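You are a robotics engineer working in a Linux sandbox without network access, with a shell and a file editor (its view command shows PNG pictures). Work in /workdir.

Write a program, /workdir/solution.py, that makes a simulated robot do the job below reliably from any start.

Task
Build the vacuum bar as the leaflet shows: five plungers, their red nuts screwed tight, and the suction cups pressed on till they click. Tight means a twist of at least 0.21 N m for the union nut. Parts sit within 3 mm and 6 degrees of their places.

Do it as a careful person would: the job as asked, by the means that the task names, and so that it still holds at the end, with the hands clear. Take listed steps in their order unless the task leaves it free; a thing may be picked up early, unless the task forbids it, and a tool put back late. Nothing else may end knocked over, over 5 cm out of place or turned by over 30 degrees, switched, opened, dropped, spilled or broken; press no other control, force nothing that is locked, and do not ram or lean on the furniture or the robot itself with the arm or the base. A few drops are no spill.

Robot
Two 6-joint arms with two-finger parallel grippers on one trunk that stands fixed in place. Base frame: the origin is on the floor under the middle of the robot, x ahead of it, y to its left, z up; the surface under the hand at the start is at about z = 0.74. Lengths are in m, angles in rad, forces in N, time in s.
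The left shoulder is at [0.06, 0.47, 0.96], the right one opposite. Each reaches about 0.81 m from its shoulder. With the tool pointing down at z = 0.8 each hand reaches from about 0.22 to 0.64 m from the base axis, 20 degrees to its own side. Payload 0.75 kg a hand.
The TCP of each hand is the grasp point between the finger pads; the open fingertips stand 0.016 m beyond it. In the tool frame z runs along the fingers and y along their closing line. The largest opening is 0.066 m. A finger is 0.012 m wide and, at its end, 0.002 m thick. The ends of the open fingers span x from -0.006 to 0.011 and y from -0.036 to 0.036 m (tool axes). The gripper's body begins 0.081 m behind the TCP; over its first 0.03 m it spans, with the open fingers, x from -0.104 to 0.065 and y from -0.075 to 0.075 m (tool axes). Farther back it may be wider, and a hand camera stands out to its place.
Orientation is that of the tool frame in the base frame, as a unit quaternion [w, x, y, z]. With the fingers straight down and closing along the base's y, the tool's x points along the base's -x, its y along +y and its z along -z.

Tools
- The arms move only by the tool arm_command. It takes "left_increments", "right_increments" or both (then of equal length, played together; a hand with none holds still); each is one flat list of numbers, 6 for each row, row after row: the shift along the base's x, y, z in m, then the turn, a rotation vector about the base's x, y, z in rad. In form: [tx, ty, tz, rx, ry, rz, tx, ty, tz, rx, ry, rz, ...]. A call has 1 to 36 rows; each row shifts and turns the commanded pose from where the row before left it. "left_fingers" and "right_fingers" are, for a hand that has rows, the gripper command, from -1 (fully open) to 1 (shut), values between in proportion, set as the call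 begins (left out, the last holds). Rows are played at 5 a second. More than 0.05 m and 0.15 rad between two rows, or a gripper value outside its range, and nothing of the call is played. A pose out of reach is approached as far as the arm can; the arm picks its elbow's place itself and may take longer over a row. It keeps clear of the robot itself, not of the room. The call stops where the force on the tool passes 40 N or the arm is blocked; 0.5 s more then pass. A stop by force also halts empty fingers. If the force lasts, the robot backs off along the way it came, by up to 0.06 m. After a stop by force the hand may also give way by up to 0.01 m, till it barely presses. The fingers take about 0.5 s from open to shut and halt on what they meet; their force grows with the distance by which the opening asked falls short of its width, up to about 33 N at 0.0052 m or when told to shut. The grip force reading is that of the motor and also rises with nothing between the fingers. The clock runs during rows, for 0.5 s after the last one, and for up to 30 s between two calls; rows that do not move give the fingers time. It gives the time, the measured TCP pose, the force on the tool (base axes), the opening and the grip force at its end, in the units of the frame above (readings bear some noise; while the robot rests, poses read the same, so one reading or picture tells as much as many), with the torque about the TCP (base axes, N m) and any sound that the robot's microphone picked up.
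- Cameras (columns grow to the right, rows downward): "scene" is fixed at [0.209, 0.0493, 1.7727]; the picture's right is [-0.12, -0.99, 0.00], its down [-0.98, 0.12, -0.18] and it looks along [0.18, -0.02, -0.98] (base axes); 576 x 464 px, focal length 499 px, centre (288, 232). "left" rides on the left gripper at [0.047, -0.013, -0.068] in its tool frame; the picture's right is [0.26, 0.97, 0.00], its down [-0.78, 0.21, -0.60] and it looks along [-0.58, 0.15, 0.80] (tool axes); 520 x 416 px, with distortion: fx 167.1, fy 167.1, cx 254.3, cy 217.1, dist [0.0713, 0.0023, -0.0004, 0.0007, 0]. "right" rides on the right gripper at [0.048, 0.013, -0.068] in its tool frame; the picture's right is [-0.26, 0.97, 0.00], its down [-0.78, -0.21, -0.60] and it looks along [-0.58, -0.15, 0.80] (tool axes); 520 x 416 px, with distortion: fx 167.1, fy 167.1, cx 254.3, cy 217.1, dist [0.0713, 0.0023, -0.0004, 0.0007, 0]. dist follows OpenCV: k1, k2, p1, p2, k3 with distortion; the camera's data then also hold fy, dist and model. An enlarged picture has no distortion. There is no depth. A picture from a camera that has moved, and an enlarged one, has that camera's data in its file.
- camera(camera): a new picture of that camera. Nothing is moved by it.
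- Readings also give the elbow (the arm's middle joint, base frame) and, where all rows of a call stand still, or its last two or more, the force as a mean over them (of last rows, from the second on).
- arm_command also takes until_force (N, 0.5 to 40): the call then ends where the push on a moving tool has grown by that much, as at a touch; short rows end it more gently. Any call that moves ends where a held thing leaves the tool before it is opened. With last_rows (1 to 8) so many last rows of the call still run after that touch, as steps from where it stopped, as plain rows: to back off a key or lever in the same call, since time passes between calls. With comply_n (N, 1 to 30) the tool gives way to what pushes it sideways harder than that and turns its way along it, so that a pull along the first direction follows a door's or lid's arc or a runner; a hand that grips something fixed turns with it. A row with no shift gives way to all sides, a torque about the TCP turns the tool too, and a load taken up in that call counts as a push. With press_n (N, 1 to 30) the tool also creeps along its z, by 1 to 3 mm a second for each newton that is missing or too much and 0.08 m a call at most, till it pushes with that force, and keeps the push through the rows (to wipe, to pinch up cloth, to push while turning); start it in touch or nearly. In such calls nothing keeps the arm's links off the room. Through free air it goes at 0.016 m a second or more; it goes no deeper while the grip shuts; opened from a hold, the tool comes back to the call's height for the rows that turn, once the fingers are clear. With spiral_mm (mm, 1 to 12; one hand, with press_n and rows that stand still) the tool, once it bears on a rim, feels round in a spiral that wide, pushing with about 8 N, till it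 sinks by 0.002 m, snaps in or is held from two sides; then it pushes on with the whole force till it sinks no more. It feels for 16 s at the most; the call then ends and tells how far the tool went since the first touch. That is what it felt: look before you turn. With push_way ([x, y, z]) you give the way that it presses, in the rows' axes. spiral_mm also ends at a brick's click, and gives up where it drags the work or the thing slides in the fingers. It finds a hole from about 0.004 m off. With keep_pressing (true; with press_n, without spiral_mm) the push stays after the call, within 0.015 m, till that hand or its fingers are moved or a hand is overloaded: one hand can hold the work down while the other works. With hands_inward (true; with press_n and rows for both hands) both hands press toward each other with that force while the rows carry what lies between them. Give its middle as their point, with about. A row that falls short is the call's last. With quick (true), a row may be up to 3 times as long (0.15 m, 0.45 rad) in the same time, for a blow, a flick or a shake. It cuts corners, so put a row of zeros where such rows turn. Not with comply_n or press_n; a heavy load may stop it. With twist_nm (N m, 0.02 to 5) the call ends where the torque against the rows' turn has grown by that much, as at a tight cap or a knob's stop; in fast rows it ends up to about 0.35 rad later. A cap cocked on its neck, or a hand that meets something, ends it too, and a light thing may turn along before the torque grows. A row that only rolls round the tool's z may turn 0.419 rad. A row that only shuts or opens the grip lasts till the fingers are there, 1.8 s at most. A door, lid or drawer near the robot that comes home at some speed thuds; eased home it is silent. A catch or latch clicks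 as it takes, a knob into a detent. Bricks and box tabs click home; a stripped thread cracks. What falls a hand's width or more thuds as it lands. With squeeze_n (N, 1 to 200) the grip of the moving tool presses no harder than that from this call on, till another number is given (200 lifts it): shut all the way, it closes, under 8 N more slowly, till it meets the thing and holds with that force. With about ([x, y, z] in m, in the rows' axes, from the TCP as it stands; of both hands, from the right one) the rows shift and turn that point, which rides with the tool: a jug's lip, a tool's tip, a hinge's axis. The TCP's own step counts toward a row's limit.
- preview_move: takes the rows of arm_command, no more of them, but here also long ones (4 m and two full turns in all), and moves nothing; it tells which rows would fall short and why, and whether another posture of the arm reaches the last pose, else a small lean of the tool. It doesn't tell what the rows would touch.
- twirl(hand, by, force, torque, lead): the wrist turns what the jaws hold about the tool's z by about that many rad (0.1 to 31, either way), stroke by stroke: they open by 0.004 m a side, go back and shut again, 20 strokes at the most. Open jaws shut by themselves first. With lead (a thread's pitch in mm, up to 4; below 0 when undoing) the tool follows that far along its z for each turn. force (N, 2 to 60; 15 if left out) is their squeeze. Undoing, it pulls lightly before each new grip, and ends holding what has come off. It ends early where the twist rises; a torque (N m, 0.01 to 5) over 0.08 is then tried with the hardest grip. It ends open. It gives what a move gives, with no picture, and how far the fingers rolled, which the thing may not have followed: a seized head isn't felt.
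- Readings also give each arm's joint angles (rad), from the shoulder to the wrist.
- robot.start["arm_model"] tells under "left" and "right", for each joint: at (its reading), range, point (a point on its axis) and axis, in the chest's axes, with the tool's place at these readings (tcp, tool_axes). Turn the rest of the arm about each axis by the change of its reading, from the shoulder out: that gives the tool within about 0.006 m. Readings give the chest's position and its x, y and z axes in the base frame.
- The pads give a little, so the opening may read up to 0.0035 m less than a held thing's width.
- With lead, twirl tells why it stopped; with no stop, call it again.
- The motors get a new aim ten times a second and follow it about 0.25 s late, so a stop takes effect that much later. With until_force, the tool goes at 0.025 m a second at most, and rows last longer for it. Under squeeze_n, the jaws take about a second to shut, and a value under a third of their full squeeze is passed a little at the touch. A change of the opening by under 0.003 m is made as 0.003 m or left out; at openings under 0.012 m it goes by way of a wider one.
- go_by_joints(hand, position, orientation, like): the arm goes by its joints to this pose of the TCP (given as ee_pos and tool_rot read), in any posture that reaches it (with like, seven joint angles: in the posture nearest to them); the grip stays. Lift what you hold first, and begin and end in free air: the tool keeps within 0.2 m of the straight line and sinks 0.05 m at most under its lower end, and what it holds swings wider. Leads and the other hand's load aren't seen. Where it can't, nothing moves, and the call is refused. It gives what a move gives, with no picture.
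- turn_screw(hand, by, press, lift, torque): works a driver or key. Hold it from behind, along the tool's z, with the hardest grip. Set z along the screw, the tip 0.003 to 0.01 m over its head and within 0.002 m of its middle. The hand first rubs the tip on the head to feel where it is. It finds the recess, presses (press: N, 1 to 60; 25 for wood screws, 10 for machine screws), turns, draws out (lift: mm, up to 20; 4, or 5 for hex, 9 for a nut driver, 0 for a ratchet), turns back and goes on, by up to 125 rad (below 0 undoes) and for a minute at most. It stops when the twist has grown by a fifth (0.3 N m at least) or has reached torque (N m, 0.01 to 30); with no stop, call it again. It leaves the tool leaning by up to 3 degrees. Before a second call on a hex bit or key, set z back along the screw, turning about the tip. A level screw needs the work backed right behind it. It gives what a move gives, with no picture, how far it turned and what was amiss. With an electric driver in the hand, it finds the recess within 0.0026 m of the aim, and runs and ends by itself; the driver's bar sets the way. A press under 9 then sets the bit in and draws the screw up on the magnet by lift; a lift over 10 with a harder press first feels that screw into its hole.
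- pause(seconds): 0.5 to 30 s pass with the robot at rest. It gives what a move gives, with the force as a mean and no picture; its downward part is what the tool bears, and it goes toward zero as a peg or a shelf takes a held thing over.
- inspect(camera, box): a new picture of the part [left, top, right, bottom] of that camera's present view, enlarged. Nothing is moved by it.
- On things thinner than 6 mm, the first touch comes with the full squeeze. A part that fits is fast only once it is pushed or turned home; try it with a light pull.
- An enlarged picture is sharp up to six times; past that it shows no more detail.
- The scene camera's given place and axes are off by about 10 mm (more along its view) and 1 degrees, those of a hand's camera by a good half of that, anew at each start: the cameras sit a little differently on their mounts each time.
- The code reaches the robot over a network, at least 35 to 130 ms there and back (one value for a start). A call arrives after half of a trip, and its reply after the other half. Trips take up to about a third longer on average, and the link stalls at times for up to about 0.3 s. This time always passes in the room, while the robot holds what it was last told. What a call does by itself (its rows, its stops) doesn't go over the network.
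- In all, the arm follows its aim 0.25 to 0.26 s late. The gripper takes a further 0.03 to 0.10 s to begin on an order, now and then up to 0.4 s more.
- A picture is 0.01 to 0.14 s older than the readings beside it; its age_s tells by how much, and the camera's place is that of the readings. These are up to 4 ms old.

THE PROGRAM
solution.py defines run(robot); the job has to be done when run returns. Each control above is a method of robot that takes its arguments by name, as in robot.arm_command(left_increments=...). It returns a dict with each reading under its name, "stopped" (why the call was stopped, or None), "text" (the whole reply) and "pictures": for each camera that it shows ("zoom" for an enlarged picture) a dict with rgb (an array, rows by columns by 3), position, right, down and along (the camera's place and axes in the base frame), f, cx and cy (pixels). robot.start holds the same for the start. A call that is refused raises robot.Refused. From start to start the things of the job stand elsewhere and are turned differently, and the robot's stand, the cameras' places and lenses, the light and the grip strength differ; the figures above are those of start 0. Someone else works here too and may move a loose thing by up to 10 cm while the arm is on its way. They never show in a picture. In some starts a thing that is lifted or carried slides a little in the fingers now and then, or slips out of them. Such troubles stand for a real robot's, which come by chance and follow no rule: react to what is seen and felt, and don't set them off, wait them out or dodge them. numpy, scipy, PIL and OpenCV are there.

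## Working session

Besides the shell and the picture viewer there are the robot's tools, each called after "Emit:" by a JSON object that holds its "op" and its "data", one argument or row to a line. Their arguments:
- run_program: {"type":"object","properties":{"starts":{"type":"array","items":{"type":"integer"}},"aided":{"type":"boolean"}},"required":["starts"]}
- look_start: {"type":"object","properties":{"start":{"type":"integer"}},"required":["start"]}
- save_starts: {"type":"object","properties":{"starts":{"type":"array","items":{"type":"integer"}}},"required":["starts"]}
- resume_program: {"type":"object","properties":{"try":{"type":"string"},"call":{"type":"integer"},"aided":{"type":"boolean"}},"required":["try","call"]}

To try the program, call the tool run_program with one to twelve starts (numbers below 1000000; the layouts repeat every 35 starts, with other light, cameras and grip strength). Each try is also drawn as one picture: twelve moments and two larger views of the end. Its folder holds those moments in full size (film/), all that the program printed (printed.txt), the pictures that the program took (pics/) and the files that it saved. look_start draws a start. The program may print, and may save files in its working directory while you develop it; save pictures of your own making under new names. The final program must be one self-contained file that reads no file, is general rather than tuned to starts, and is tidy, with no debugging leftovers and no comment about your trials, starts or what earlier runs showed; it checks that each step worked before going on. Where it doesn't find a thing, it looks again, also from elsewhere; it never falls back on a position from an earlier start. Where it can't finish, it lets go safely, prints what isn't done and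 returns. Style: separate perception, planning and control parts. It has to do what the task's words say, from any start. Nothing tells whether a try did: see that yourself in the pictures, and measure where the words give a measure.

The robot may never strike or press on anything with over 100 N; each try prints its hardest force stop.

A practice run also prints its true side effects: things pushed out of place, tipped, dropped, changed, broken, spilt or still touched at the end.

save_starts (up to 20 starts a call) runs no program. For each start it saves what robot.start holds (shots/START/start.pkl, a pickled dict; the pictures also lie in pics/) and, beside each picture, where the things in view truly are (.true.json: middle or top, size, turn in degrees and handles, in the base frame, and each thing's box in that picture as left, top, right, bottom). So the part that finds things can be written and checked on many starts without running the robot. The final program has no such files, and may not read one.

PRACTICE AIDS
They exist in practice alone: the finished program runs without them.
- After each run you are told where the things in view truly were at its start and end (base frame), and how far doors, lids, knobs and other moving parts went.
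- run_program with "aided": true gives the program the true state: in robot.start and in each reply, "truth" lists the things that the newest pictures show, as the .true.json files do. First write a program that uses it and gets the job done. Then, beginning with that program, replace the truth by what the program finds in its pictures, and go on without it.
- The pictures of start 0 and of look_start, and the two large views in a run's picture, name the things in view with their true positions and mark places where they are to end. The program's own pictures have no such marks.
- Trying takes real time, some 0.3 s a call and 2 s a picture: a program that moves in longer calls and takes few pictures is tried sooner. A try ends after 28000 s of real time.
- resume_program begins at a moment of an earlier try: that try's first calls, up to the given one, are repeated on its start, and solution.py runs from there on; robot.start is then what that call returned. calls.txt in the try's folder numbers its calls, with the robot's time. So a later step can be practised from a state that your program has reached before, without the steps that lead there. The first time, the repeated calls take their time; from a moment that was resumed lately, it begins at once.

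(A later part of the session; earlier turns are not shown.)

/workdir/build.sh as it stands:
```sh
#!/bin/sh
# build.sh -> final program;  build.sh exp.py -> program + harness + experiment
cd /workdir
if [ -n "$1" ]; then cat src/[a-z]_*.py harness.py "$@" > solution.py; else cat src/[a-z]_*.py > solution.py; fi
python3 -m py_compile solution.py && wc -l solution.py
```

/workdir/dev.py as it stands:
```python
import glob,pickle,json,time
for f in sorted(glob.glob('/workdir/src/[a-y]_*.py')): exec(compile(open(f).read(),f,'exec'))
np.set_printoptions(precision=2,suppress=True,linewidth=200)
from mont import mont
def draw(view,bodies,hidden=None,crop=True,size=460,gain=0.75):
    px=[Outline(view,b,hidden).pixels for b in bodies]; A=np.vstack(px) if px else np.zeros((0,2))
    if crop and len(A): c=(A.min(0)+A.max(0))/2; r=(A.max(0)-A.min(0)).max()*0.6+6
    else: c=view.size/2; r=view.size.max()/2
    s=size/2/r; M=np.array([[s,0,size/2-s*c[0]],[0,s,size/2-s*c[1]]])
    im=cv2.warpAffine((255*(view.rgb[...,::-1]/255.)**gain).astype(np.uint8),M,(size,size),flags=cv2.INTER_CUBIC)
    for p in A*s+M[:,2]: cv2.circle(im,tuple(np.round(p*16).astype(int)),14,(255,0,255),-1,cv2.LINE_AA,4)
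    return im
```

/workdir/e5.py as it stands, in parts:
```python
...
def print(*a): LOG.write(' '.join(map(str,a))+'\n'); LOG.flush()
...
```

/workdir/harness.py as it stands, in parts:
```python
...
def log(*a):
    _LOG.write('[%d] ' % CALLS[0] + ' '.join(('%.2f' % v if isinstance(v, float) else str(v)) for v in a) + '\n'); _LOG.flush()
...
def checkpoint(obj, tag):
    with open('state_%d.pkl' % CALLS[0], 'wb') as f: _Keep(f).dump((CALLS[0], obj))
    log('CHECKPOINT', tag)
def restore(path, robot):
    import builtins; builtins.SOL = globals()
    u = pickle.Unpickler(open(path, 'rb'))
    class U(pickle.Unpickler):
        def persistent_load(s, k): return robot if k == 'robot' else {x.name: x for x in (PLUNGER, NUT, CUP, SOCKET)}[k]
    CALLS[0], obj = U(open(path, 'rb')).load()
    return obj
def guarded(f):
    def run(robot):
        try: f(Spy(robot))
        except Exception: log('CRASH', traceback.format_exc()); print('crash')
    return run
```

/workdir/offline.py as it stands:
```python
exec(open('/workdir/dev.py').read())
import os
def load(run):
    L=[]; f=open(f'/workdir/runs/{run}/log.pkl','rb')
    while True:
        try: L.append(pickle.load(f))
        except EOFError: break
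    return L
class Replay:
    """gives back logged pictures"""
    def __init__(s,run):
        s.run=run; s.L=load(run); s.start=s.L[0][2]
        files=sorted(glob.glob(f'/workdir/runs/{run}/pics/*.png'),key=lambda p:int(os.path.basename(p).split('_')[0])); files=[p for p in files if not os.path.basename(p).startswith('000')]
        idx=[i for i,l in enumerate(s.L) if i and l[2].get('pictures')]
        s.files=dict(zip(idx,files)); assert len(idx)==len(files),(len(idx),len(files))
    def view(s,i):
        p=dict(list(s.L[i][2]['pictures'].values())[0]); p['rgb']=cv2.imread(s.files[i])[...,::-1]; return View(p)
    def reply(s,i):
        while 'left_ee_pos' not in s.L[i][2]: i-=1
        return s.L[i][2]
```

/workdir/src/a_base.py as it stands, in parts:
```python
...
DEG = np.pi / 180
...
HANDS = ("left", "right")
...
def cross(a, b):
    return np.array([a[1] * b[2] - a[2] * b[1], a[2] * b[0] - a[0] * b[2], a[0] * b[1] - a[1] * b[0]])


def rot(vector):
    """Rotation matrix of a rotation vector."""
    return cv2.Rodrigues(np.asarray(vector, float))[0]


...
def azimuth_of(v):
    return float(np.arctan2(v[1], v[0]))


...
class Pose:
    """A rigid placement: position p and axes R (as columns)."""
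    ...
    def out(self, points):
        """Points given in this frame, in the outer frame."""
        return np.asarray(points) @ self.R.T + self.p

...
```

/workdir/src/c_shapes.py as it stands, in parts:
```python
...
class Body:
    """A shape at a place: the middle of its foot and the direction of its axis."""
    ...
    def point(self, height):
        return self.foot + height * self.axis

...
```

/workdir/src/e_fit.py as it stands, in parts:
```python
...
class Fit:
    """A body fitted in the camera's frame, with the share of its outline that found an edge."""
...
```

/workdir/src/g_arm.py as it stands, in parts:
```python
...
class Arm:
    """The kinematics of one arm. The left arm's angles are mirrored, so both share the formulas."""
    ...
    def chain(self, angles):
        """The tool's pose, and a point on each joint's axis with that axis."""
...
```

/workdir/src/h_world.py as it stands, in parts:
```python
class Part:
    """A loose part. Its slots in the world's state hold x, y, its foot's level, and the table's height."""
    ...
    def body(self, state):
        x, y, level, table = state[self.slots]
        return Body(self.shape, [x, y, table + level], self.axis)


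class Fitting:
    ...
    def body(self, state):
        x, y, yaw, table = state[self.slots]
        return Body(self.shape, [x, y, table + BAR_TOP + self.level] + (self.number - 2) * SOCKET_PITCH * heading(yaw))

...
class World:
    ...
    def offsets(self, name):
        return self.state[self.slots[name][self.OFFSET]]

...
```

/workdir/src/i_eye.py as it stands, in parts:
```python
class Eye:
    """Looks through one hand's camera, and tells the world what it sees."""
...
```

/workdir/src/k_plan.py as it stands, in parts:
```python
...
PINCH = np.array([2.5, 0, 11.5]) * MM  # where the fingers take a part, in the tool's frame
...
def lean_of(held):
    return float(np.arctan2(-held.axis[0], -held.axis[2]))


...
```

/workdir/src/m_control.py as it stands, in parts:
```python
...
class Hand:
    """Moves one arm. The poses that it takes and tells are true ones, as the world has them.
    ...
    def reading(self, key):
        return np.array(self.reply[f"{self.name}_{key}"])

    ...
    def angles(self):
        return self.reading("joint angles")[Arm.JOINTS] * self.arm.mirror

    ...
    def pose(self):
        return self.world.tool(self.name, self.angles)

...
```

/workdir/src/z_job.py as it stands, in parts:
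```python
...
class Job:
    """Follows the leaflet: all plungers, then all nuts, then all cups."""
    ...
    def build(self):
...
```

```bash
cd /workdir
cat > w.py <<'EOF'
# ---------------- logging wrapper ----------------
import functools
def _fmt(v):
    if isinstance(v, Part): return 'Part(%s)' % v.shape.name
    if isinstance(v, Fitting): return 'Fit(%s,%d,%.1f)' % (v.shape.name, v.number, v.level * 1000)
    if isinstance(v, Body): return 'Body(%s,%s,%s)' % (v.shape.name, v.foot * 1000, (v.axis / DEG).round(1))
    if isinstance(v, Shape): return v.name
    if isinstance(v, Pose): return 'Pose(%s)' % (v.p * 1000)
    if isinstance(v, (float, np.floating)): return '%.4g' % v
    if isinstance(v, (tuple, list)): return '(' + ','.join(_fmt(x) for x in v[:6]) + ')'
    if isinstance(v, np.ndarray): return 'arr%s' % (v.shape,) if v.size > 6 else str(v.round(3).tolist())
    if callable(v) or isinstance(v, View): return '.'
    return str(v)
DEPTH = [0]
def trace(cls, name, before=True, after=None):
    f = getattr(cls, name)
    @functools.wraps(f)
    def g(self, *a, **k):
        who = getattr(self, 'name', None) or getattr(getattr(self, 'hand', None), 'name', ' ')
        head = '  ' * DEPTH[0] + who[0] + '.' + name + _fmt(a)
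        if before: log(head); DEPTH[0] += 1
        try: r = f(self, *a, **k)
        except Mishap as e:
            log(head, 'MISHAP', e); raise
        finally:
            if before: DEPTH[0] -= 1
        if not before or r is not None or after: log(head if not before else '  ' * DEPTH[0] + name, '->', _fmt(r), after(self, r, *a) if after else '')
        return r
    setattr(cls, name, g)
for _n in [n for n in vars(Worker) if n[0] != '_' and callable(getattr(Worker, n)) and n not in ('view_pose', 'holding', 'level', 'travel', 'rise', 'confirm', 'check_held', 'feels_tight')]: trace(Worker, _n)
for _n in ('next_move', 'early_move', 'strokes'): trace(Planner, _n, False)
for _n in ('search', 'recover'): trace(Job, _n, False)
def _held(s, r, *a):
    h = s.hand.held
    return 'pinch %s axis %s' % ((h.point(h.shape.grip_height) - PINCH) * 1000, np.array([lean_of(h), h.axis[1]]) / DEG) if h else ''
def _world(s, r, *a):
    w = s.world
    return '%s bar %s off %s tz %.1f' % (''.join(p.shape.name[0] for p in w.loose), w.state[w.bar] * [1000, 1000, 1 / DEG], w.offsets(s.hand.name) / DEG, w.table_z * 1000)
trace(Eye, 'sight_held', False, _held)
trace(Eye, 'scan', False, _world)
trace(Eye, 'calibrate', False, lambda s, r: s.world.state[s.world.slots[s.hand.name][12:15]] * 1000)
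trace(Eye, 'adopt', False, lambda s, r, *a: _fmt(s.world.body(s.world.loose[-1])) + ' %.2f' % a[0].score)
trace(Eye, 'seat_of', False)
_sight = Eye.sight
def sight(self, thing, *a, **k):
    b = self.world.body(thing).foot - self.hand.pose.out(PINCH)
    r = _sight(self, thing, *a, **k)
    log('  ' * DEPTH[0] + 'sight', _fmt(thing), r, 'rel', (self.world.body(thing).foot - self.hand.pose.out(PINCH)) * 1000, 'chg', (self.world.body(thing).foot - self.hand.pose.out(PINCH) - b) * 1000)
    return r
Eye.sight = sight
_command = Hand.command
def command(self, rows, gap=None, **o):
    _command(self, rows, gap, **o); r = self.reply; P = self.pose
    log('  ' * DEPTH[0] + '.', self.name[0], 't%.0f n%d' % (r['t'], len(rows)), 'p', P.out(PINCH) * 1000, 'az %.0f' % (azimuth_of(P.R[:, 1]) / DEG), 'F', self.reading('contact_force'), 'T %.2f gap %.1f' % (self.twist, self.gap * 1000), r['stopped'] or '', r.get('heard') or '', 'REACH' if 'out of reach' in r['text'] else '', o or '')
Hand.command = command
_step = Job.step
def step(self):
    checkpoint(self, 't %.0f %s' % (max(w.hand.reply['t'] for w in self.workers.values()), [len(s) - 1 for s in self.world.stacks]))
    return _step(self)
Job.step = step
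_run = run
RESUME = None
def _go(robot):
    if RESUME:
        job = restore(RESUME, robot)
        Job.survey = lambda self: None
        Job.__new__ = lambda cls, *a: job
        Job.__init__ = lambda self, *a: None
    _run(robot)
    log('END')
run = guarded(_go)
EOF
./build.sh w.py
```

```text
2068 solution.py
```

Emit:
{"op": "run_program", "data": {
  "starts": [0,7]
}}

```text
start 0: the program ran to its end; ended at 926 s after 590 calls; force stops 0; side effects: none; picture: runs/014_start0/film.png
truly, at the start (base frame, m): vacuum bar middle [0.444, 0.015, 0.773], turned -87.0 degrees; spring plunger middle [0.3, 0.062, 0.769], turned -174.0 degrees; spring plunger middle [0.621, 0.224, 0.769], turned -70.0 degrees; spring plunger middle [0.38, 0.322, 0.769], turned 131.0 degrees; spring plunger middle [0.669, 0.234, 0.769], turned 10.0 degrees; spring plunger middle [0.349, 0.181, 0.769], turned 105.0 degrees; union nut middle [0.28, 0.189, 0.747], turned 119.0 degrees; suction cup middle [0.535, -0.317, 0.752], turned 138.0 degrees; union nut middle [0.371, -0.33, 0.747], turned 79.0 degrees; suction cup middle [0.289, -0.184, 0.752], turned -104.0 degrees; union nut middle [0.34, -0.065, 0.747], turned 23.0 degrees; suction cup middle [0.574, -0.185, 0.752], turned 173.0 degrees; union nut middle [0.314, -0.236, 0.747], turned 9.0 degrees; suction cup middle [0.571, 0.03, 0.752], turned -174.0 degrees; union nut middle [0.276, -0.333, 0.747], turned -157.0 degrees; suction cup middle [0.551, -0.102, 0.752], turned 20.0 degrees
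truly, at the end (base frame, m): vacuum bar middle [0.435, 0.012, 0.773], turned -91.0 degrees; spring plunger middle [0.433, -0.128, 0.819], turned 166.0 degrees; spring plunger middle [0.435, 0.012, 0.819], turned -94.0 degrees; spring plunger middle [0.435, 0.082, 0.819], turned 108.0 degrees; spring plunger middle [0.434, -0.058, 0.819], turned -28.0 degrees; spring plunger middle [0.436, 0.152, 0.819], turned 101.0 degrees; union nut middle [0.28, 0.189, 0.747], turned 119.0 degrees; suction cup middle [0.535, -0.317, 0.752], turned 138.0 degrees; union nut middle [0.434, -0.058, 0.807], turned -159.0 degrees; suction cup middle [0.289, -0.184, 0.752], turned -104.0 degrees; union nut middle [0.34, -0.065, 0.747], turned 23.0 degrees; suction cup middle [0.574, -0.185, 0.752], turned 173.0 degrees; union nut middle [0.433, -0.128, 0.807], turned -97.0 degrees; suction cup middle [0.571, 0.03, 0.752], turned -174.0 degrees; union nut middle [0.279, 0.116, 0.747], turned 147.0 degrees; suction cup middle [0.551, -0.102, 0.752], turned 20.0 degrees
Going on after: a nut wouldn't go on
Going on after: a nut isn't where it was
Going on after: a nut isn't where it was
Going on after: a nut isn't where it was
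Going on after: a nut isn't where it was
Going on after: a nut isn't where it was
Going on after: a nut isn't where it was
Going on after: a nut isn't where it was
Going on after: a nut isn't where it was
Going on after: a nut isn't where it was
Going on after: a nut isn't where it was
Going on after: a nut isn't where it was
Going on after: a nut isn't where it was
Going on after: a nut isn't where it was
Going on after: a nut isn't where it was
Going on after: a nut isn't where it was
Going on after: a nut isn't where it was
Going on after: a nut isn't where it was
Going on after: a nut isn't where it was
Going on after: a nut isn't where it was
Going on after: a nut isn't where it was
Going on after: a nut isn't where it was
Going on after: a nut isn't where it was
Going on after: a nut isn't where it was
Going on after: a nut isn't where it was
Going on after: a nut isn't where it was
Going on after: a nut isn't where it was
Going on after: a nut isn't where it was
Going on after: a nut isn't where it was
Going on after: a nut isn't where it was
Going on after: a nut isn't where it was
Not done: a nut isn't where it was

start 7: the program ran to its end; ended at 1001 s after 639 calls; force stops 0; side effects: none; picture: runs/014_start7/film.png
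truly, at the start (base frame, m): vacuum bar middle [0.418, 0.117, 0.773], turned -85.0 degrees; spring plunger middle [0.306, 0.049, 0.769], turned -127.0 degrees; spring plunger middle [0.585, 0.241, 0.769], turned -102.0 degrees; spring plunger middle [0.546, 0.205, 0.769], turned -176.0 degrees; spring plunger middle [0.571, 0.117, 0.769], turned 96.0 degrees; spring plunger middle [0.565, 0.43, 0.769], turned -26.0 degrees; union nut middle [0.253, 0.202, 0.747], turned 108.0 degrees; suction cup middle [0.339, -0.203, 0.752], turned -131.0 degrees; union nut middle [0.279, 0.131, 0.747], turned 7.0 degrees; suction cup middle [0.437, -0.175, 0.752], turned -58.0 degrees; union nut middle [0.275, -0.009, 0.747], turned 22.0 degrees; suction cup middle [0.534, 0.045, 0.752], turned -58.0 degrees; union nut middle [0.521, 0.138, 0.747], turned 154.0 degrees; suction cup middle [0.495, -0.144, 0.752], turned -40.0 degrees; union nut middle [0.257, -0.218, 0.747], turned -120.0 degrees; suction cup middle [0.614, -0.223, 0.752], turned 133.0 degrees
truly, at the end (base frame, m): vacuum bar middle [0.406, 0.12, 0.773], turned -89.0 degrees; spring plunger middle [0.409, -0.019, 0.819], turned -138.0 degrees; spring plunger middle [0.403, 0.26, 0.819], turned -120.0 degrees; spring plunger middle [0.404, 0.19, 0.819], turned 165.0 degrees; spring plunger middle [0.408, 0.051, 0.819], turned 76.0 degrees; spring plunger middle [0.406, 0.12, 0.819], turned -63.0 degrees; union nut middle [0.406, 0.12, 0.807], turned 161.0 degrees; suction cup middle [0.339, -0.203, 0.752], turned -131.0 degrees; union nut middle [0.407, 0.05, 0.807], turned -56.0 degrees; suction cup middle [0.437, -0.175, 0.752], turned -58.0 degrees; union nut middle [0.261, -0.087, 0.747], turned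 22.0 degrees; suction cup middle [0.534, 0.045, 0.752], turned -58.0 degrees; union nut middle [0.521, 0.138, 0.747], turned 154.0 degrees; suction cup middle [0.495, -0.144, 0.752], turned -40.0 degrees; union nut middle [0.409, -0.02, 0.807], turned -137.0 degrees; suction cup middle [0.614, -0.223, 0.752], turned 133.0 degrees
Going on after: a nut isn't where it was
Going on after: a nut isn't where it was
Going on after: a nut isn't where it was
Going on after: a nut isn't where it was
Going on after: a nut isn't where it was
Going on after: a nut isn't where it was
Going on after: a nut isn't where it was
Going on after: a nut isn't where it was
Going on after: a nut isn't where it was
Going on after: a nut isn't where it was
Going on after: a nut isn't where it was
Going on after: a nut isn't where it was
Going on after: a nut isn't where it was
Going on after: a nut isn't where it was
Going on after: a nut isn't where it was
Going on after: a nut isn't where it was
Going on after: a nut isn't where it was
Going on after: a nut isn't where it was
Going on after: a nut isn't where it was
Going on after: a nut isn't where it was
Going on after: a nut isn't where it was
Going on after: a nut isn't where it was
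Going on after: a nut isn't where it was
Going on after: a nut isn't where it was
Going on after: a nut isn't where it was
Going on after: a nut isn't where it was
Going on after: a nut isn't where it was
Going on after: a nut isn't where it was
Going on after: a nut isn't where it was
Going on after: a nut isn't where it was
Going on after: a nut isn't where it was
Not done: a nut isn't where it was
```

```bash
cd /workdir; wc -l runs/014_start0/out.txt; sed -n 1,135p runs/014_start0/out.txt | cut -c1-200
```

```text
1134 runs/014_start0/out.txt
[0] r.park()
[1]   . r t5 n20 p [299.2 -518.4 1043.6] az 90 F [4.9 -0.6 4.2] T -0.06 gap 66.1    
[2] . l t7 n9 p [395.3 99.2 1016.2] az 90 F [0.5 -1.2 3.0] T 0.04 gap 66.1    
[3] . l t9 n3 p [395.1 99.5 1015.0] az 90 F [-1.3 1.4 1.2] T -0.05 gap 20.0    
[6] . l t11 n3 p [395.1 99.5 1015.0] az 90 F [-1.7 2.4 0.9] T 0.02 gap 66.1    
[8] l.calibrate() -> True [0.3 -3.0 0.4]
[9] l.adopt(<<run_path>.Fit object at 0x7fcb2c835b50>) -> None Body(cup,[563.4 45.9 740.0],[0.0 0.0 57.3]) 0.72
[9] l.adopt(<<run_path>.Fit object at 0x7fcb1c0d0380>) -> None Body(cup,[550.0 -86.1 740.0],[0.0 0.0 57.3]) 0.72
[9] l.adopt(<<run_path>.Fit object at 0x7fcb1c0d0490>) -> None Body(cup,[575.4 -166.1 740.0],[0.0 0.0 57.3]) 0.67
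[11] l.adopt(<<run_path>.Fit object at 0x7fcb1c6b3070>) -> None Body(plunger,[608.1 237.2 740.0],[0.0 0.0 57.3]) 0.46
[15] l.scan() -> None cccp bar [444.7 24.0 95.1] off [-0.1 -0.1 -0.1 0.5 -0.2 0.1] tz 740.0
[16] . l t16 n8 p [322.7 122.6 976.0] az 60 F [5.1 -9.1 1.0] T -0.01 gap 66.1    
[17] l.adopt(<<run_path>.Fit object at 0x7fcb1c0c7950>) -> None Body(nut,[324.5 -232.5 739.7],[0.0 0.0 57.3]) 0.78
[17] l.adopt(<<run_path>.Fit object at 0x7fcb1c0c7a50>) -> None Body(nut,[349.7 -60.6 739.7],[0.0 0.0 57.3]) 0.79
[17] l.adopt(<<run_path>.Fit object at 0x7fcb1c0c75d0>) -> None Body(nut,[288.7 193.5 739.7],[0.0 0.0 57.3]) 0.74
[17] l.adopt(<<run_path>.Fit object at 0x7fcb1c0c7cd0>) -> None Body(cup,[299.2 -180.1 739.7],[0.0 0.0 57.3]) 0.61
[18] l.adopt(<<run_path>.Fit object at 0x7fcb31af5650>) -> None Body(nut,[382.2 -325.5 739.7],[0.0 0.0 57.3]) 0.75
[20] l.adopt(<<run_path>.Fit object at 0x7fcb1c0c7ed0>) -> None Body(plunger,[358.1 185.5 739.7],[0.0 0.0 57.3]) 0.52
[21] l.adopt(<<run_path>.Fit object at 0x7fcb1c0c7550>) -> None Body(plunger,[309.2 66.3 739.7],[0.0 0.0 57.3]) 0.51
[22] l.adopt(<<run_path>.Fit object at 0x7fcb1c0c78d0>) -> None Body(plunger,[387.9 327.6 739.7],[0.0 0.0 57.3]) 0.53
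[22] l.scan() -> None cccpnnncnppp bar [453.4 20.8 93.4] off [0.3 -0.2 0.3 1.1 -2.3 1.7] tz 739.7
[23] . l t21 n10 p [514.2 199.9 960.2] az 55 F [-6.5 3.9 -0.4] T -0.03 gap 66.1    
[27] l.adopt(<<run_path>.Fit object at 0x7fcb1c0c7750>) -> None Body(plunger,[673.8 238.0 739.7],[0.0 0.0 57.3]) 0.55
[27] l.scan() -> None cccpnnncnpppp bar [453.2 18.2 93.5] off [-0.1 -0.0 0.1 1.2 -2.2 1.3] tz 739.7
[28] . l t25 n12 p [548.1 416.8 956.4] az 30 F [-9.6 -0.9 -1.2] T 0.02 gap 66.1    
[29] l.scan() -> None cccpnnncnpppp bar [452.8 17.9 93.3] off [-0.1 -0.1 0.2 1.2 -2.3 1.3] tz 739.7
[30] . l t30 n21 p [341.6 329.2 980.5] az 120 F [7.5 -3.6 -0.7] T 0.04 gap 66.1    
[31] l.scan() -> None cccpnnncnpppp bar [453.7 17.8 93.5] off [-0.1 -0.1 0.1 1.3 -2.2 1.2] tz 739.5
[31] l.park()
[32]   . l t34 n16 p [299.9 516.7 1039.8] az 90 F [5.3 1.0 2.4] T -0.06 gap 66.1    
[33] . r t39 n22 p [397.1 -102.1 1007.9] az 90 F [-3.9 -6.0 -1.0] T -0.02 gap 66.1    
[34] . r t41 n3 p [397.8 -101.7 1006.7] az 90 F [-6.4 -7.9 -3.2] T 0.01 gap 20.0    
[37] . r t43 n3 p [397.9 -101.8 1007.3] az 90 F [-3.0 -4.1 -1.8] T -0.01 gap 65.7    
[39] r.calibrate() -> True [-5.5 2.5 -7.5]
[40] r.adopt(<<run_path>.Fit object at 0x7fcb1c0c7950>) -> None Body(cup,[539.1 -318.4 739.6],[0.0 0.0 57.3]) 0.76
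[40] r.scan() -> None cccpnnncnppppc bar [449.3 13.8 92.8] off [-1.1 -0.0 -0.1 1.4 -0.5 -1.8] tz 739.6
[41] . r t46 n8 p [323.0 -122.3 978.8] az 119 F [6.2 8.7 2.1] T 0.03 gap 65.7    
[42] r.scan() -> None cccpnnncnppppc bar [447.9 12.1 92.6] off [-0.9 -0.4 0.7 1.1 -0.8 -1.0] tz 739.2
[43] . r t49 n10 p [512.8 -197.4 958.9] az 125 F [-7.0 -4.7 -0.9] T 0.07 gap 65.7    
[44] r.scan() -> None cccpnnncnppppc bar [448.0 12.6 92.6] off [-0.8 -0.3 0.5 1.1 -0.6 -1.0] tz 739.6
[45] . r t52 n12 p [547.0 -418.4 954.6] az 150 F [-9.5 0.4 -2.3] T 0.04 gap 65.7    
[46] r.scan() -> None cccpnnncnppppc bar [447.7 12.7 92.6] off [-0.8 -0.3 0.4 1.2 -0.6 -1.1] tz 739.8
[47] . r t57 n21 p [344.3 -328.1 983.6] az 61 F [6.9 3.3 1.4] T 0.00 gap 65.7    
[48] r.adopt(<<run_path>.Fit object at 0x7fcb1c0c7ed0>) -> None Body(nut,[277.2 -333.8 739.8],[0.0 0.0 57.3]) 0.80
[48] r.scan() -> None cccpnnncnppppcn bar [447.9 12.8 92.6] off [-0.8 -0.3 0.4 1.2 -0.6 -1.1] tz 739.8
[48] CHECKPOINT t 57 [0, 0, 0, 0, 0]
[48]  .search(.) -> True 
[48]  .search(.) -> True 
[48]  .early_move() -> None 
[48]  .next_move(plunger,((Fit(socket,0,0.0)),(Fit(socket,1,0.0)),(Fit(socket,2,0.0)),(Fit(socket,3,0.0)),(Fit(socket,4,0.0)))) -> (left,0.2618,Part(plunger),Fit(plunger,2,1.8)) 
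[48] r.park()
[49]   . r t64 n16 p [298.0 -518.5 1040.1] az 90 F [5.5 -0.7 2.4] T 0.03 gap 65.7    
[49] l.pick(Part(plunger),0.2618)
[50]   . l t69 n23 p [624.2 222.1 882.5] az 65 F [-5.4 2.4 -0.2] T -0.00 gap 28.1    
[51]   l.scan() -> None cccpnnncnppppcn bar [447.8 12.9 92.6] off [-0.9 -0.1 0.1 1.4 -2.3 1.2] tz 739.9
[52]   sight Part(plunger) True rel [0.9 -1.7 -144.1] chg [-1.1 -1.3 -0.6]
[53]   . l t71 n4 p [624.3 220.1 824.1] az 65 F [1.9 -1.1 2.7] T 0.00 gap 28.1    
[54]   sight Part(plunger) True rel [0.7 -0.4 -84.1] chg [-0.5 -1.1 0.1]
[55]   . l t72 n2 p [623.3 220.6 786.2] az 65 F [2.5 -0.6 2.7] T -0.01 gap 28.1    
[56]   sight Part(plunger) True rel [2.0 -0.1 -46.8] chg [-0.2 -0.2 -0.5]
[57]   . l t73 n1 p [624.1 221.0 782.8] az 65 F [-13.2 4.7 1.0] T 0.04 gap 28.1    
[58]   . l t74 n1 p [626.7 221.0 782.7] az 65 F [-14.0 5.0 0.8] T 0.02 gap 28.1    
[59]   . l t75 n3 p [628.0 220.4 783.1] az 65 F [0.5 0.6 2.7] T 0.01 gap 10.4    {'squeeze_n': 200}
[60]   . l t78 n10 p [630.9 220.4 928.6] az 65 F [-13.9 6.3 -3.8] T 0.02 gap 10.4    
[61]   l.sight_held() -> True pinch [-0.5 0.1 1.4] axis [14.3 0.8]
[61] l.fit(Fit(plunger,2,1.8))
[62]   . l t81 n11 p [444.4 12.9 895.7] az 45 F [-2.1 1.9 1.4] T 0.03 gap 10.4    
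[63]   l.sight_held() -> True pinch [-0.7 0.1 1.9] axis [14.6 0.7]
[64]   sight Fit(socket,2,0.0) True rel [3.1 -1.1 -107.2] chg [-0.5 -0.9 0.7]
[65]   . l t82 n2 p [449.5 16.8 869.5] az 46 F [0.6 -1.0 2.7] T -0.06 gap 10.4    
[66]   l.sight_held(.,(Fit(socket,2,0.0))) -> True pinch [-0.7 0.1 1.9] axis [14.7 0.7]
[66]   sight Fit(socket,2,0.0) True rel [-1.3 -3.7 -81.1] chg [0.5 0.1 0.5]
[66]   l.line_up(Fit(socket,2,0.0),.)
[67]     . l t84 n1 p [447.7 14.7 854.5] az 45 F [1.2 -0.8 3.1] T 0.02 gap 10.4    
[68]     l.sight_held(.,(Fit(socket,2,0.0))) -> True pinch [-0.8 0.2 2.1] axis [14.8 0.7]
[68]     sight Fit(socket,2,0.0) True rel [0.0 -1.6 -66.8] chg [0.1 0.2 -0.2]
[69]     . l t84 n1 p [447.3 15.1 851.9] az 45 F [4.8 -4.8 0.2] T -0.02 gap 10.4    
[70]     l.sight_held(.,(Fit(socket,2,0.0))) -> True pinch [-0.8 0.2 2.1] axis [14.8 0.7]
[70]     sight Fit(socket,2,0.0) True rel [0.6 -1.8 -64.4] chg [0.2 0.4 -0.3]
[71]     . l t86 n1 p [445.1 14.1 852.4] az 45 F [-0.3 0.8 -0.7] T 0.00 gap 10.4    
[72]     l.sight_held(.,(Fit(socket,2,0.0))) -> True pinch [-0.8 0.2 2.0] axis [14.8 0.6]
[72]     sight Fit(socket,2,0.0) True rel [2.3 -1.7 -64.5] chg [-0.3 -0.3 -0.0]
[73]     . l t87 n1 p [444.4 11.6 855.2] az 45 F [-3.2 3.4 0.4] T -0.03 gap 10.4    
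[74]     l.sight_held(.,(Fit(socket,2,0.0))) -> True pinch [-0.8 0.2 2.1] axis [14.8 0.6]
[74]     sight Fit(socket,2,0.0) True rel [3.6 1.3 -66.9] chg [0.3 0.0 0.4]
[74]   l.lower_plunger(Fit(plunger,2,1.8),.,0.018)
[75]     . l t89 n7 p [448.2 13.4 842.1] az 45 F [1.6 -1.2 2.0] T 0.04 gap 10.4    
[76]     . l t90 n3 p [447.8 13.8 833.3] az 45 F [1.6 -1.4 5.4] T -0.01 gap 10.4    
[76]   lower_plunger -> True 
[76]   l.release()
[77]     . l t91 n1 p [448.2 13.3 833.5] az 45 F [-4.3 5.0 6.0] T -0.02 gap 10.4    
[78]     . l t92 n3 p [447.1 12.7 833.2] az 45 F [0.3 -0.4 2.4] T -0.01 gap 28.4    {'squeeze_n': 200}
[78]   l.check_seat(Fit(plunger,2,1.8))
[79]     sight Fit(socket,2,0.0) True rel [0.5 -0.5 -45.2] chg [-0.2 -0.5 0.1]
[79]     l.seat_of(Fit(plunger,2,1.8),0.00175,0.00975) -> (0.002223,2.966e-08) 
[79]   check_seat -> (0.002223,2.966e-08) 
[80]   . l t95 n6 p [448.3 11.4 888.9] az 45 F [0.8 -1.4 -4.6] T -0.02 gap 28.4    
[80] CHECKPOINT t 95 [0, 0, 1, 0, 0]
[80]  .search(.) -> True 
[80]  .search(.) -> True 
[80]  .next_move(plunger,((Fit(socket,0,0.0)),(Fit(socket,1,0.0)),(Fit(socket,3,0.0)),(Fit(socket,4,0.0)))) -> (left,0,Part(plunger),Fit(plunger,3,1.8)) 
[80] r.park()
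[80] l.pick(Part(plunger),0)
[81]   . l t100 n18 p [385.6 317.8 907.7] az 65 F [7.4 -3.8 -0.5] T -0.01 gap 28.4    
[82]   l.scan() -> None cccnnncnppppcn bar [447.6 12.0 92.6] off [-0.8 0.1 -0.3 1.3 -2.2 1.3] tz 740.1
[83]   sight Part(plunger) True rel [0.5 3.1 -167.7] chg [0.1 0.2 -0.0]
[84]   . l t102 n5 p [386.3 323.3 823.4] az 65 F [0.2 -0.2 2.8] T 0.03 gap 28.4    
[85]   sight Part(plunger) True rel [0.5 -3.4 -82.9] chg [0.1 -0.9 0.5]
[86]   . l t104 n2 p [386.3 320.9 789.1] az 65 F [2.0 0.0 3.4] T 0.00 gap 28.4    
[87]   sight Part(plunger) True rel [0.2 -1.0 -48.8] chg [0.0 -0.3 0.1]
[88]   . l t105 n1 p [386.9 319.9 781.7] az 66 F [2.5 -0.1 2.8] T 0.06 gap 28.4    
[89]   . l t106 n1 p [385.9 319.0 781.7] az 65 F [0.1 0.1 -5.8] T -0.03 gap 28.4    
[90]   . l t106 n1 p [385.8 319.0 782.4] az 65 F [0.6 -1.1 -5.0] T 0.06 gap 28.4    
[91]   . l t107 n1 p [386.2 321.6 783.1] az 65 F [-0.2 -0.5 -6.1] T 0.06 gap 28.4    
[92]   . l t109 n3 p [387.2 321.2 783.9] az 65 F [1.0 -1.2 0.4] T 0.02 gap 10.4    {'squeeze_n': 200}
[93]   . l t111 n10 p [388.6 320.0 933.7] az 65 F [0.9 -0.4 -4.2] T -0.00 gap 10.4    
[94]   l.sight_held() -> True pinch [-0.9 -0.6 1.4] axis [-0.2 -0.0]
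[94] l.fit(Fit(plunger,3,1.8))
[95]   . l t116 n20 p [443.9 84.1 890.9] az 39 F [1.9 -0.6 2.4] T -0.01 gap 10.4    
[96]   l.sight_held() -> True pinch [-1.4 0.1 2.4] axis [-0.1 1.0]
[97]   sight Fit(socket,3,0.0) True rel [1.0 -2.5 -102.6] chg [0.4 -0.1 0.1]
[98]   . l t118 n2 p [446.2 84.1 867.8] az 41 F [1.3 -1.6 2.9] T -0.01 gap 10.4    
[99]   l.sight_held(.,(Fit(socket,3,0.0))) -> True pinch [-1.5 0.2 2.7] axis [0.1 1.0]
[99]   sight Fit(socket,3,0.0) True rel [-1.0 -2.2 -79.5] chg [0.4 0.3 0.1]
[99]   l.line_up(Fit(socket,3,0.0),.)
[100]     . l t119 n1 p [442.6 83.7 850.4] az 40 F [6.0 -4.7 2.7] T 0.03 gap 10.4    
[101]     l.sight_held(.,(Fit(socket,3,0.0))) -> True pinch [-1.5 0.2 2.7] axis [0.2 0.9]
[101]     sight Fit(socket,3,0.0) True rel [2.6 -1.5 -62.3] chg [0.2 0.4 -0.1]
[102]     . l t120 n1 p [441.9 81.7 857.5] az 40 F [-4.8 4.8 -3.7] T 0.00 gap 10.4    
[103]     l.sight_held(.,(Fit(socket,3,0.0))) -> True pinch [-1.5 0.2 2.7] axis [0.2 0.9]
[103]     sight Fit(socket,3,0.0) True rel [2.6 0.4 -69.8] chg [-0.5 0.2 -0.5]
[104]     . l t121 n1 p [445.3 81.3 856.9] az 40 F [7.3 -7.6 0.2] T 0.02 gap 10.4    
[105]     l.sight_held(.,(Fit(socket,3,0.0))) -> True pinch [-1.5 0.2 2.7] axis [0.1 0.8]
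[105]     sight Fit(socket,3,0.0) True rel [-0.6 0.3 -68.6] chg [-0.2 -0.3 0.1]
[106]     . l t122 n1 p [442.4 82.8 853.4] az 40 F [6.8 -7.2 -0.8] T 0.00 gap 10.4    
```

```bash
cd /workdir && grep -n "CHECKPOINT\|MISHAP" runs/014_start0/out.txt | cut -c1-120 | head -24; awk '/pick\(Part\(nut/{c++} c==1' runs/014_start0/out.txt | grep -v "sight_held(\.\|search\|next_move" | cut -c1-170 | head -130
```

```text
46:[48] CHECKPOINT t 57 [0, 0, 0, 0, 0]
98:[80] CHECKPOINT t 95 [0, 0, 1, 0, 0]
150:[113] CHECKPOINT t 130 [0, 0, 1, 1, 0]
194:[140] CHECKPOINT t 158 [0, 0, 1, 1, 1]
267:[183] CHECKPOINT t 204 [1, 0, 1, 1, 1]
314:[213] CHECKPOINT t 241 [1, 1, 1, 1, 1]
395:[259] r.fit(Fit(nut,2,12.5)) MISHAP a nut wouldn't go on
410:[269] r.set_down(Body(nut,[280.0 112.0 740.0],[0.0 0.0 57.3])) MISHAP a nut isn't where it was
411:[269]  .recover() MISHAP a nut isn't where it was
416:[270] CHECKPOINT t 312 [1, 1, 1, 1, 1]
427:[274] r.pick(Part(nut),-0.08727) MISHAP a nut isn't where it was
432:[275] CHECKPOINT t 320 [1, 1, 1, 1, 1]
445:[281] l.pick(Part(nut),-0.1745) MISHAP a nut isn't where it was
450:[282] CHECKPOINT t 339 [1, 1, 1, 1, 1]
461:[286] l.pick(Part(nut),0.1745) MISHAP a nut isn't where it was
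466:[287] CHECKPOINT t 349 [1, 1, 1, 1, 1]
478:[292] r.pick(Part(nut),-0.2618) MISHAP a nut isn't where it was
483:[293] CHECKPOINT t 362 [1, 1, 1, 1, 1]
494:[297] r.pick(Part(nut),0) MISHAP a nut isn't where it was
499:[298] CHECKPOINT t 369 [1, 1, 1, 1, 1]
510:[302] r.pick(Part(nut),0.1745) MISHAP a nut isn't where it was
515:[303] CHECKPOINT t 375 [1, 1, 1, 1, 1]
529:[310] l.pick(Part(nut),-0.3491) MISHAP a nut isn't where it was
534:[311] CHECKPOINT t 394 [1, 1, 1, 1, 1]
[214] r.pick(Part(nut),0.2618)
[215]   . r t254 n28 p [277.2 -335.1 894.2] az -145 F [2.0 0.3 1.8] T -0.00 gap 45.5    
[216]   r.scan() -> None cccnnncncn bar [447.7 13.1 92.3] off [-0.8 -0.3 0.3 1.1 -0.6 -1.1] tz 740.0
[217]   sight Part(nut) True rel [0.2 0.9 -154.2] chg [0.1 -0.0 -0.0]
[218]   . r t257 n6 p [274.6 -334.9 787.4] az -145 F [1.4 -0.2 3.6] T 0.06 gap 45.5    
[219]   sight Part(nut) True rel [2.9 0.9 -47.3] chg [0.4 0.2 0.2]
[220]   . r t258 n2 p [276.7 -335.9 751.3] az -145 F [-3.1 -1.3 2.6] T 0.05 gap 45.5    
[221]   sight Part(nut) True rel [0.6 1.8 -11.2] chg [0.1 0.1 0.2]
[222]   . r t259 n1 p [278.0 -334.6 746.3] az -145 F [-3.8 -1.9 4.0] T 0.06 gap 45.5    
[223]   . r t260 n3 p [280.7 -333.5 746.3] az -145 F [-0.1 -0.3 1.0] T 0.09 gap 28.4    {'squeeze_n': 200}
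[224]   . r t263 n10 p [278.0 -334.0 894.6] az -145 F [-0.2 1.1 -6.0] T 0.01 gap 28.4    
[225]   r.sight_held() -> True pinch [-0.8 0.0 -1.7] axis [15.1 -0.3]
[225] r.fit(Fit(nut,2,12.5))
[226]   . r t269 n27 p [449.1 13.5 887.5] az 140 F [-11.2 -14.1 -2.5] T 0.03 gap 28.4    
[227]   r.sight_held() -> True pinch [-0.6 -0.0 -1.8] axis [15.2 -0.2]
[228]   sight Fit(plunger,2,1.8) True rel [-1.7 0.1 -97.6] chg [-0.3 0.4 0.1]
[229]   . r t271 n1 p [448.2 12.6 861.7] az 140 F [12.0 16.4 -1.7] T 0.01 gap 28.4    
[230]   sight Fit(plunger,2,1.8) True rel [-0.1 0.4 -72.2] chg [0.5 -0.5 -0.3]
[230]   r.line_up(Fit(plunger,2,1.8),.)
[231]     . r t272 n1 p [449.3 11.3 856.8] az 140 F [12.3 15.8 -1.2] T -0.06 gap 28.3    
[232]     sight Fit(plunger,2,1.8) True rel [-1.0 1.8 -66.9] chg [0.5 -0.3 0.1]
[233]     . r t273 n1 p [446.0 12.7 856.9] az 140 F [3.3 3.7 -0.2] T 0.04 gap 28.3    
[234]     sight Fit(plunger,2,1.8) True rel [1.5 0.9 -67.1] chg [-0.5 0.4 -0.1]
[235]     . r t274 n1 p [447.1 13.8 860.4] az 140 F [-9.2 -11.9 -1.4] T 0.02 gap 28.3    
[236]     sight Fit(plunger,2,1.8) True rel [0.4 -0.1 -70.7] chg [-0.4 0.3 -0.1]
[236]   r.lower_nut(Fit(nut,2,12.5),.,0.05975)
[237]     . r t277 n9 p [448.0 13.1 842.5] az 140 F [1.4 2.3 3.0] T -0.05 gap 28.3    
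[237]   lower_nut -> False 
[237]   r.line_up(Fit(plunger,2,1.8),.)
[238]     . r t278 n1 p [445.1 12.2 850.2] az 140 F [-6.3 -7.3 -1.7] T -0.00 gap 28.3    
[239]     sight Fit(plunger,2,1.8) True rel [1.9 1.2 -60.6] chg [-0.8 -0.1 -0.2]
[240]     . r t279 n1 p [447.5 13.6 859.8] az 140 F [-1.1 -1.8 -5.1] T -0.02 gap 28.3    
[241]     sight Fit(plunger,2,1.8) True rel [0.0 0.3 -69.6] chg [0.5 0.6 0.4]
[241]   r.lower_nut(Fit(nut,2,12.5),.,0.05975)
[242]     . r t281 n8 p [448.9 14.9 845.9] az 140 F [-0.9 -0.8 2.8] T -0.03 gap 28.3    
[242]   lower_nut -> False 
[242]   r.line_up(Fit(plunger,2,1.8),.)
[243]     . r t282 n1 p [447.4 14.5 857.1] az 140 F [-7.8 -9.3 -2.6] T 0.07 gap 28.3    
[244]     sight Fit(plunger,2,1.8) True rel [0.2 -1.2 -67.4] chg [0.1 -0.5 -0.1]
[245]     . r t283 n1 p [449.6 15.0 858.5] az 140 F [9.2 11.7 -1.9] T -0.03 gap 28.3    
[246]     sight Fit(plunger,2,1.8) True rel [-1.5 -1.2 -68.3] chg [0.5 0.5 0.4]
[247]     . r t284 n1 p [447.2 11.9 854.3] az 140 F [2.4 3.5 -0.7] T 0.05 gap 28.3    
[248]     sight Fit(plunger,2,1.8) True rel [1.0 1.5 -64.6] chg [0.3 -0.3 -0.1]
[249]     . r t285 n1 p [447.2 11.9 854.3] az 140 F [0.8 1.3 -1.9] T 0.03 gap 28.3    
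[250]     sight Fit(plunger,2,1.8) True rel [1.0 1.5 -64.6] chg [0.2 -0.2 -0.1]
[250]   r.lower_nut(Fit(nut,2,12.5),.,0.05975)
[251]     . r t287 n6 p [448.5 13.5 844.6] az 140 F [2.0 3.6 2.1] T -0.06 gap 28.3    
[251]   lower_nut -> False 
[251]   r.line_up(Fit(plunger,2,1.8),.)
[252]     . r t288 n1 p [447.3 11.3 851.9] az 140 F [-1.3 -0.2 -4.4] T 0.03 gap 28.3    
[253]     sight Fit(plunger,2,1.8) True rel [0.7 1.8 -62.2] chg [-0.2 -0.4 -0.1]
[254]     . r t289 n1 p [448.2 13.2 857.3] az 140 F [0.2 1.0 -4.5] T 0.07 gap 28.3    
[255]     sight Fit(plunger,2,1.8) True rel [0.3 0.3 -67.3] chg [0.5 0.3 0.3]
[255]   r.lower_nut(Fit(nut,2,12.5),.,0.05975)
[256]     . r t292 n8 p [449.3 16.0 845.4] az 140 F [3.3 3.0 2.3] T -0.04 gap 28.3    
[256]   lower_nut -> False 
[256]   r.line_up(Fit(plunger,2,1.8),.)
[257]     . r t293 n1 p [447.9 13.6 854.3] az 140 F [-4.6 -7.4 -2.4] T -0.02 gap 28.3    
[258]     sight Fit(plunger,2,1.8) True rel [-0.6 -0.3 -64.7] chg [-1.0 -0.2 -0.2]
[258]   r.lower_nut(Fit(nut,2,12.5),.,0.05975)
[259]     . r t295 n7 p [448.9 14.8 847.4] az 140 F [4.0 5.0 2.6] T 0.04 gap 28.3    
[259]   lower_nut -> False 
[259] r.fit(Fit(nut,2,12.5)) MISHAP a nut wouldn't go on
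[259] l.get_clear()
[259] r.get_clear()
[260]   . r t297 n6 p [450.0 17.3 901.6] az 140 F [0.8 1.4 -6.2] T 0.00 gap 28.3    
[260] r.set_down(Body(nut,[280.0 112.0 740.0],[0.0 0.0 57.3]))
[261]   . r t300 n14 p [279.4 110.7 768.0] az 160 F [-0.6 -0.9 2.8] T -0.04 gap 28.3    
[262]   r.sight_held() -> True pinch [-0.6 -0.0 -1.8] axis [15.2 -0.1]
[263]   . r t301 n1 p [278.5 108.2 748.4] az 160 F [-5.1 -14.2 2.3] T 0.05 gap 28.3    
[264]   . r t302 n1 p [280.3 112.5 748.7] az 160 F [-4.8 -14.5 2.9] T 0.07 gap 28.3    
[265]   . r t304 n4 p [281.9 115.4 749.1] az 160 F [2.5 3.9 0.5] T -0.08 gap 28.3    
[265]   r.release()
[266]     . r t305 n1 p [281.9 115.4 749.1] az 160 F [-3.4 -10.6 0.7] T -0.04 gap 28.3    
[267]     . r t307 n3 p [282.5 115.2 749.1] az 160 F [1.8 4.6 0.0] T -0.02 gap 46.3    {'squeeze_n': 200}
[268]   . r t310 n10 p [284.2 121.2 891.0] az 160 F [-0.6 -1.2 -4.0] T 0.05 gap 46.3    
[269]   sight Part(nut) False rel [-2.3 -5.6 -150.9] chg [0.0 0.0 0.0]
[269] r.set_down(Body(nut,[280.0 112.0 740.0],[0.0 0.0 57.3])) MISHAP a nut isn't where it was
[269]  .recover() MISHAP a nut isn't where it was
[269] l.get_clear()
[269] r.get_clear()
[270]   . r t312 n3 p [284.0 121.1 895.8] az 160 F [-3.5 -8.2 -2.1] T 0.02 gap 46.3    
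[270]  .recover() -> None 
[270] CHECKPOINT t 312 [1, 1, 1, 1, 1]
[271] r.adopt(<<run_path>.Fit object at 0x7fcb31af4550>) -> None Body(nut,[283.7 115.0 740.0],[0.0 0.0 57.3]) 0.89
[271] r.scan() -> None cccnnncncn bar [447.8 13.7 92.2] off [-0.8 -0.2 0.4 1.1 -0.5 -1.2] tz 740.0
[271] l.park()
```

```bash
cd /workdir && cat > an_fric.py <<'EOF'
exec(open('/workdir/offline.py').read())
import sys
def series(run):
    L=load(run); start=L[0][2]; out=[]
    arms={n:Arm(start,n) for n in HANDS}; last={n:start for n in HANDS}
    for i,(name,kw,r) in enumerate(L):
        if name!='arm_command': continue
        n='left' if 'left_increments' in kw else 'right'; arm=arms[n]
        rows=np.reshape(kw[n+'_increments'],(-1,6))
        def qt(r):
            q=np.array(r[n+'_joint angles'])[Arm.JOINTS]*arm.mirror
            tool,pts,axes=arm.chain(q); F=np.array(r[n+'_contact_force']); T=np.array(r[n+'_wrist_torque'])
            return q,-(np.cross(axes,tool.p-pts)@F+axes@T)
        q0,t0=qt(last[n]); q1,t1=qt(r)
        P=arm.pose(q0); qs=[]
        for row in rows:
            P=Pose(P.p+row[:3],rot(row[3:])@P.R); qs.append(arm.angles(P)-q0)
        out.append(dict(i=i,n=n,rows=rows,aims=np.array(qs),q0=q0,dq=q1-q0,t0=t0,t1=t1,kw={k:v for k,v in kw.items() if 'incr' not in k},dt=r['t']-last[n]['t'],r=r))
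        last[n]=r
    return out
if __name__=='__main__':
    S=series(sys.argv[1])
    np.set_printoptions(formatter={'float':lambda v:'%5.0f'%v})
    for s in S:
        if int(sys.argv[2])<=s['i']<=int(sys.argv[3]):
            print(s['i'],s['n'][0],'%2d'%len(s['rows']),'aim',s['aims'][-1]*1e3,'dq',s['dq']*1e3,'tau',s['t1']*100,'G' if s['kw'] else '')
EOF
./py an_fric.py 014_start0 215 270
```

```text
215 r 28 aim [  585   389   247   244  -320 -1749] dq [  580   384   241   246  -302 -1752] tau [   15    38    94     3    18    -0] G
218 r  6 aim [    9   292   135   120  -419  -178] dq [   12   292   136   118  -417  -171] tau [   14    95    92    -1    -0     6] 
220 r  2 aim [   -5   137   -11    95  -127  -120] dq [  -10   136     3    98  -124  -133] tau [  -23   -17  -145    18   -85     5] 
222 r  1 aim [    7    17    -4    11   -15    -3] dq [    3    21    -5    16   -16    -9] tau [  -22    -6  -178    24  -107     6] 
223 r  3 aim [    0    -0     0     0     0     0] dq [    2     0    -2     5   -10    -5] tau [   -9     2   -18    13   -26     9] G
224 r 10 aim [   -0  -478  -136  -247   559   331] dq [    2  -456  -129  -244   555   326] tau [  -22  -130  -113    -2    35     0] 
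226 r 27 aim [  540  1008 -1539  -297   186  2008] dq [  544  1072 -1661  -323   277  2009] tau [   -6  -245  -412   -12  -340     2] 
229 r  1 aim [  -11   -72   179    34  -165   -10] dq [   -9   -40   167    28  -159    -3] tau [  -47    61   396    -6   372     1] 
231 r  1 aim [    5    -3    26   -13   -29     1] dq [    0    -7    32    -9   -33     3] tau [  -10    94   414   -10   362    -5] 
233 r  1 aim [    1    22   -12    13     9    -5] dq [    4    -4     7     5    -2    -7] tau [   17    16    93    15    76     4] 
235 r  1 aim [   -2     6   -10   -12     2     7] dq [    0     0   -11    -1     6     7] tau [    5  -201  -381    -5  -277     2] 
237 r  9 aim [   -0    24    39    -1   -52    -5] dq [    0     9    45    -6   -61     0] tau [  -18   196   153   -13    50    -4] 
238 r  1 aim [   -0   -14   -45    10    58    -0] dq [    0     2   -34     9    54    -3] tau [  -25  -188  -279    -4  -182    -0] 
240 r  1 aim [    1   -24   -10   -10     5     6] dq [    0    -2   -27    -5    21     0] tau [   15  -318  -209    -8   -49    -2] 
242 r  8 aim [    1    39    40     1   -59     1] dq [    0     0    51    -2   -72     2] tau [  -11   141    48    -8   -28    -3] 
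243 r  1 aim [    1   -13   -47     9    59    -5] dq [    0     2   -45     5    61     1] tau [  -27  -257  -359    -1  -231     6] 
245 r  1 aim [   -1   -25    25   -12   -20    -2] dq [    0    -2     1    -7    -9    -5] tau [   -0     3   267    -3   261    -3] 
247 r  1 aim [   -4    19    -8    13    20     3] dq [   -2     0    11     6     6     4] tau [  -21    19    99     3   100     4] 
249 r  1 aim [    4     4    -7    -5     0    -5] dq [    0     0     0     0     0    -7] tau [  -14   -89   -16    -2    34     3] 
251 r  6 aim [    1    16    35    -6   -56     6] dq [    0     4    28     0   -47     0] tau [  -37   153   154   -18    70    -5] 
252 r  1 aim [    0   -25   -49     0    59    -0] dq [    0     0   -28    -2    47     0] tau [  -58  -261  -155   -18   -20     3] 
254 r  1 aim [    1   -11    -5     8     1     4] dq [    0    -4    -9     2     3     8] tau [  -33  -261  -126    -1     4     6] 
256 r  8 aim [    1    40    37    -9   -57    -4] dq [    2     0    45    -2   -70    -1] tau [   48   172   172     7    80    -4] 
257 r  1 aim [   -5   -13   -46     3    58    -0] dq [    0     0   -34    -2    56    -4] tau [   59  -216  -275     5  -164    -2] 
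259 r  7 aim [   -0    13    41     7   -50     7] dq [    0     0    26     0   -40     9] tau [    1   207   228    11   117     4] 
260 r  6 aim [    0   -51  -147    -1   157    -3] dq [    0   -24  -135     4   152    -4] tau [  -14  -355  -166    -3    19    -0] 
261 r 14 aim [  316   192   153     9  -299   -39] dq [  310   127   208    12  -327   -40] tau [  -14   160    68   -12     1    -4] 
263 r  1 aim [   -1    52   -56     1    19   -10] dq [    0    44   -24     0     6   -12] tau [    3  -146  -365     6  -264     5] 
264 r  1 aim [   -1     9   -21     1     4     7] dq [   -1    19   -39     3    17     2] tau [   28  -107  -338    19  -261     7] 
265 r  4 aim [    2    -7    17    -7   -22     5] dq [    0     0     2    -3   -19     8] tau [   67   101   130     6    69    -7] 
266 r  1 aim [   -1     0   -16     0     3     0] dq [    0     0     0     0     0     0] tau [   33  -198  -325     2  -229    -3] 
267 r  3 aim [    0    -0     0    -0    -0     0] dq [    0     0     0    -4     0     0] tau [    6    96   143    -4    91    -2] G
268 r 10 aim [   -0  -165  -201     3   358    -1] dq [    1  -103  -281     0   389     0] tau [  -13  -246  -151    -1   -32     4] 
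270 r  3 aim [    0    14   -20     0    18    -0] dq [   -1     0   -16     4    16     0] tau [  -27  -165  -218    -2  -167     2] 
```

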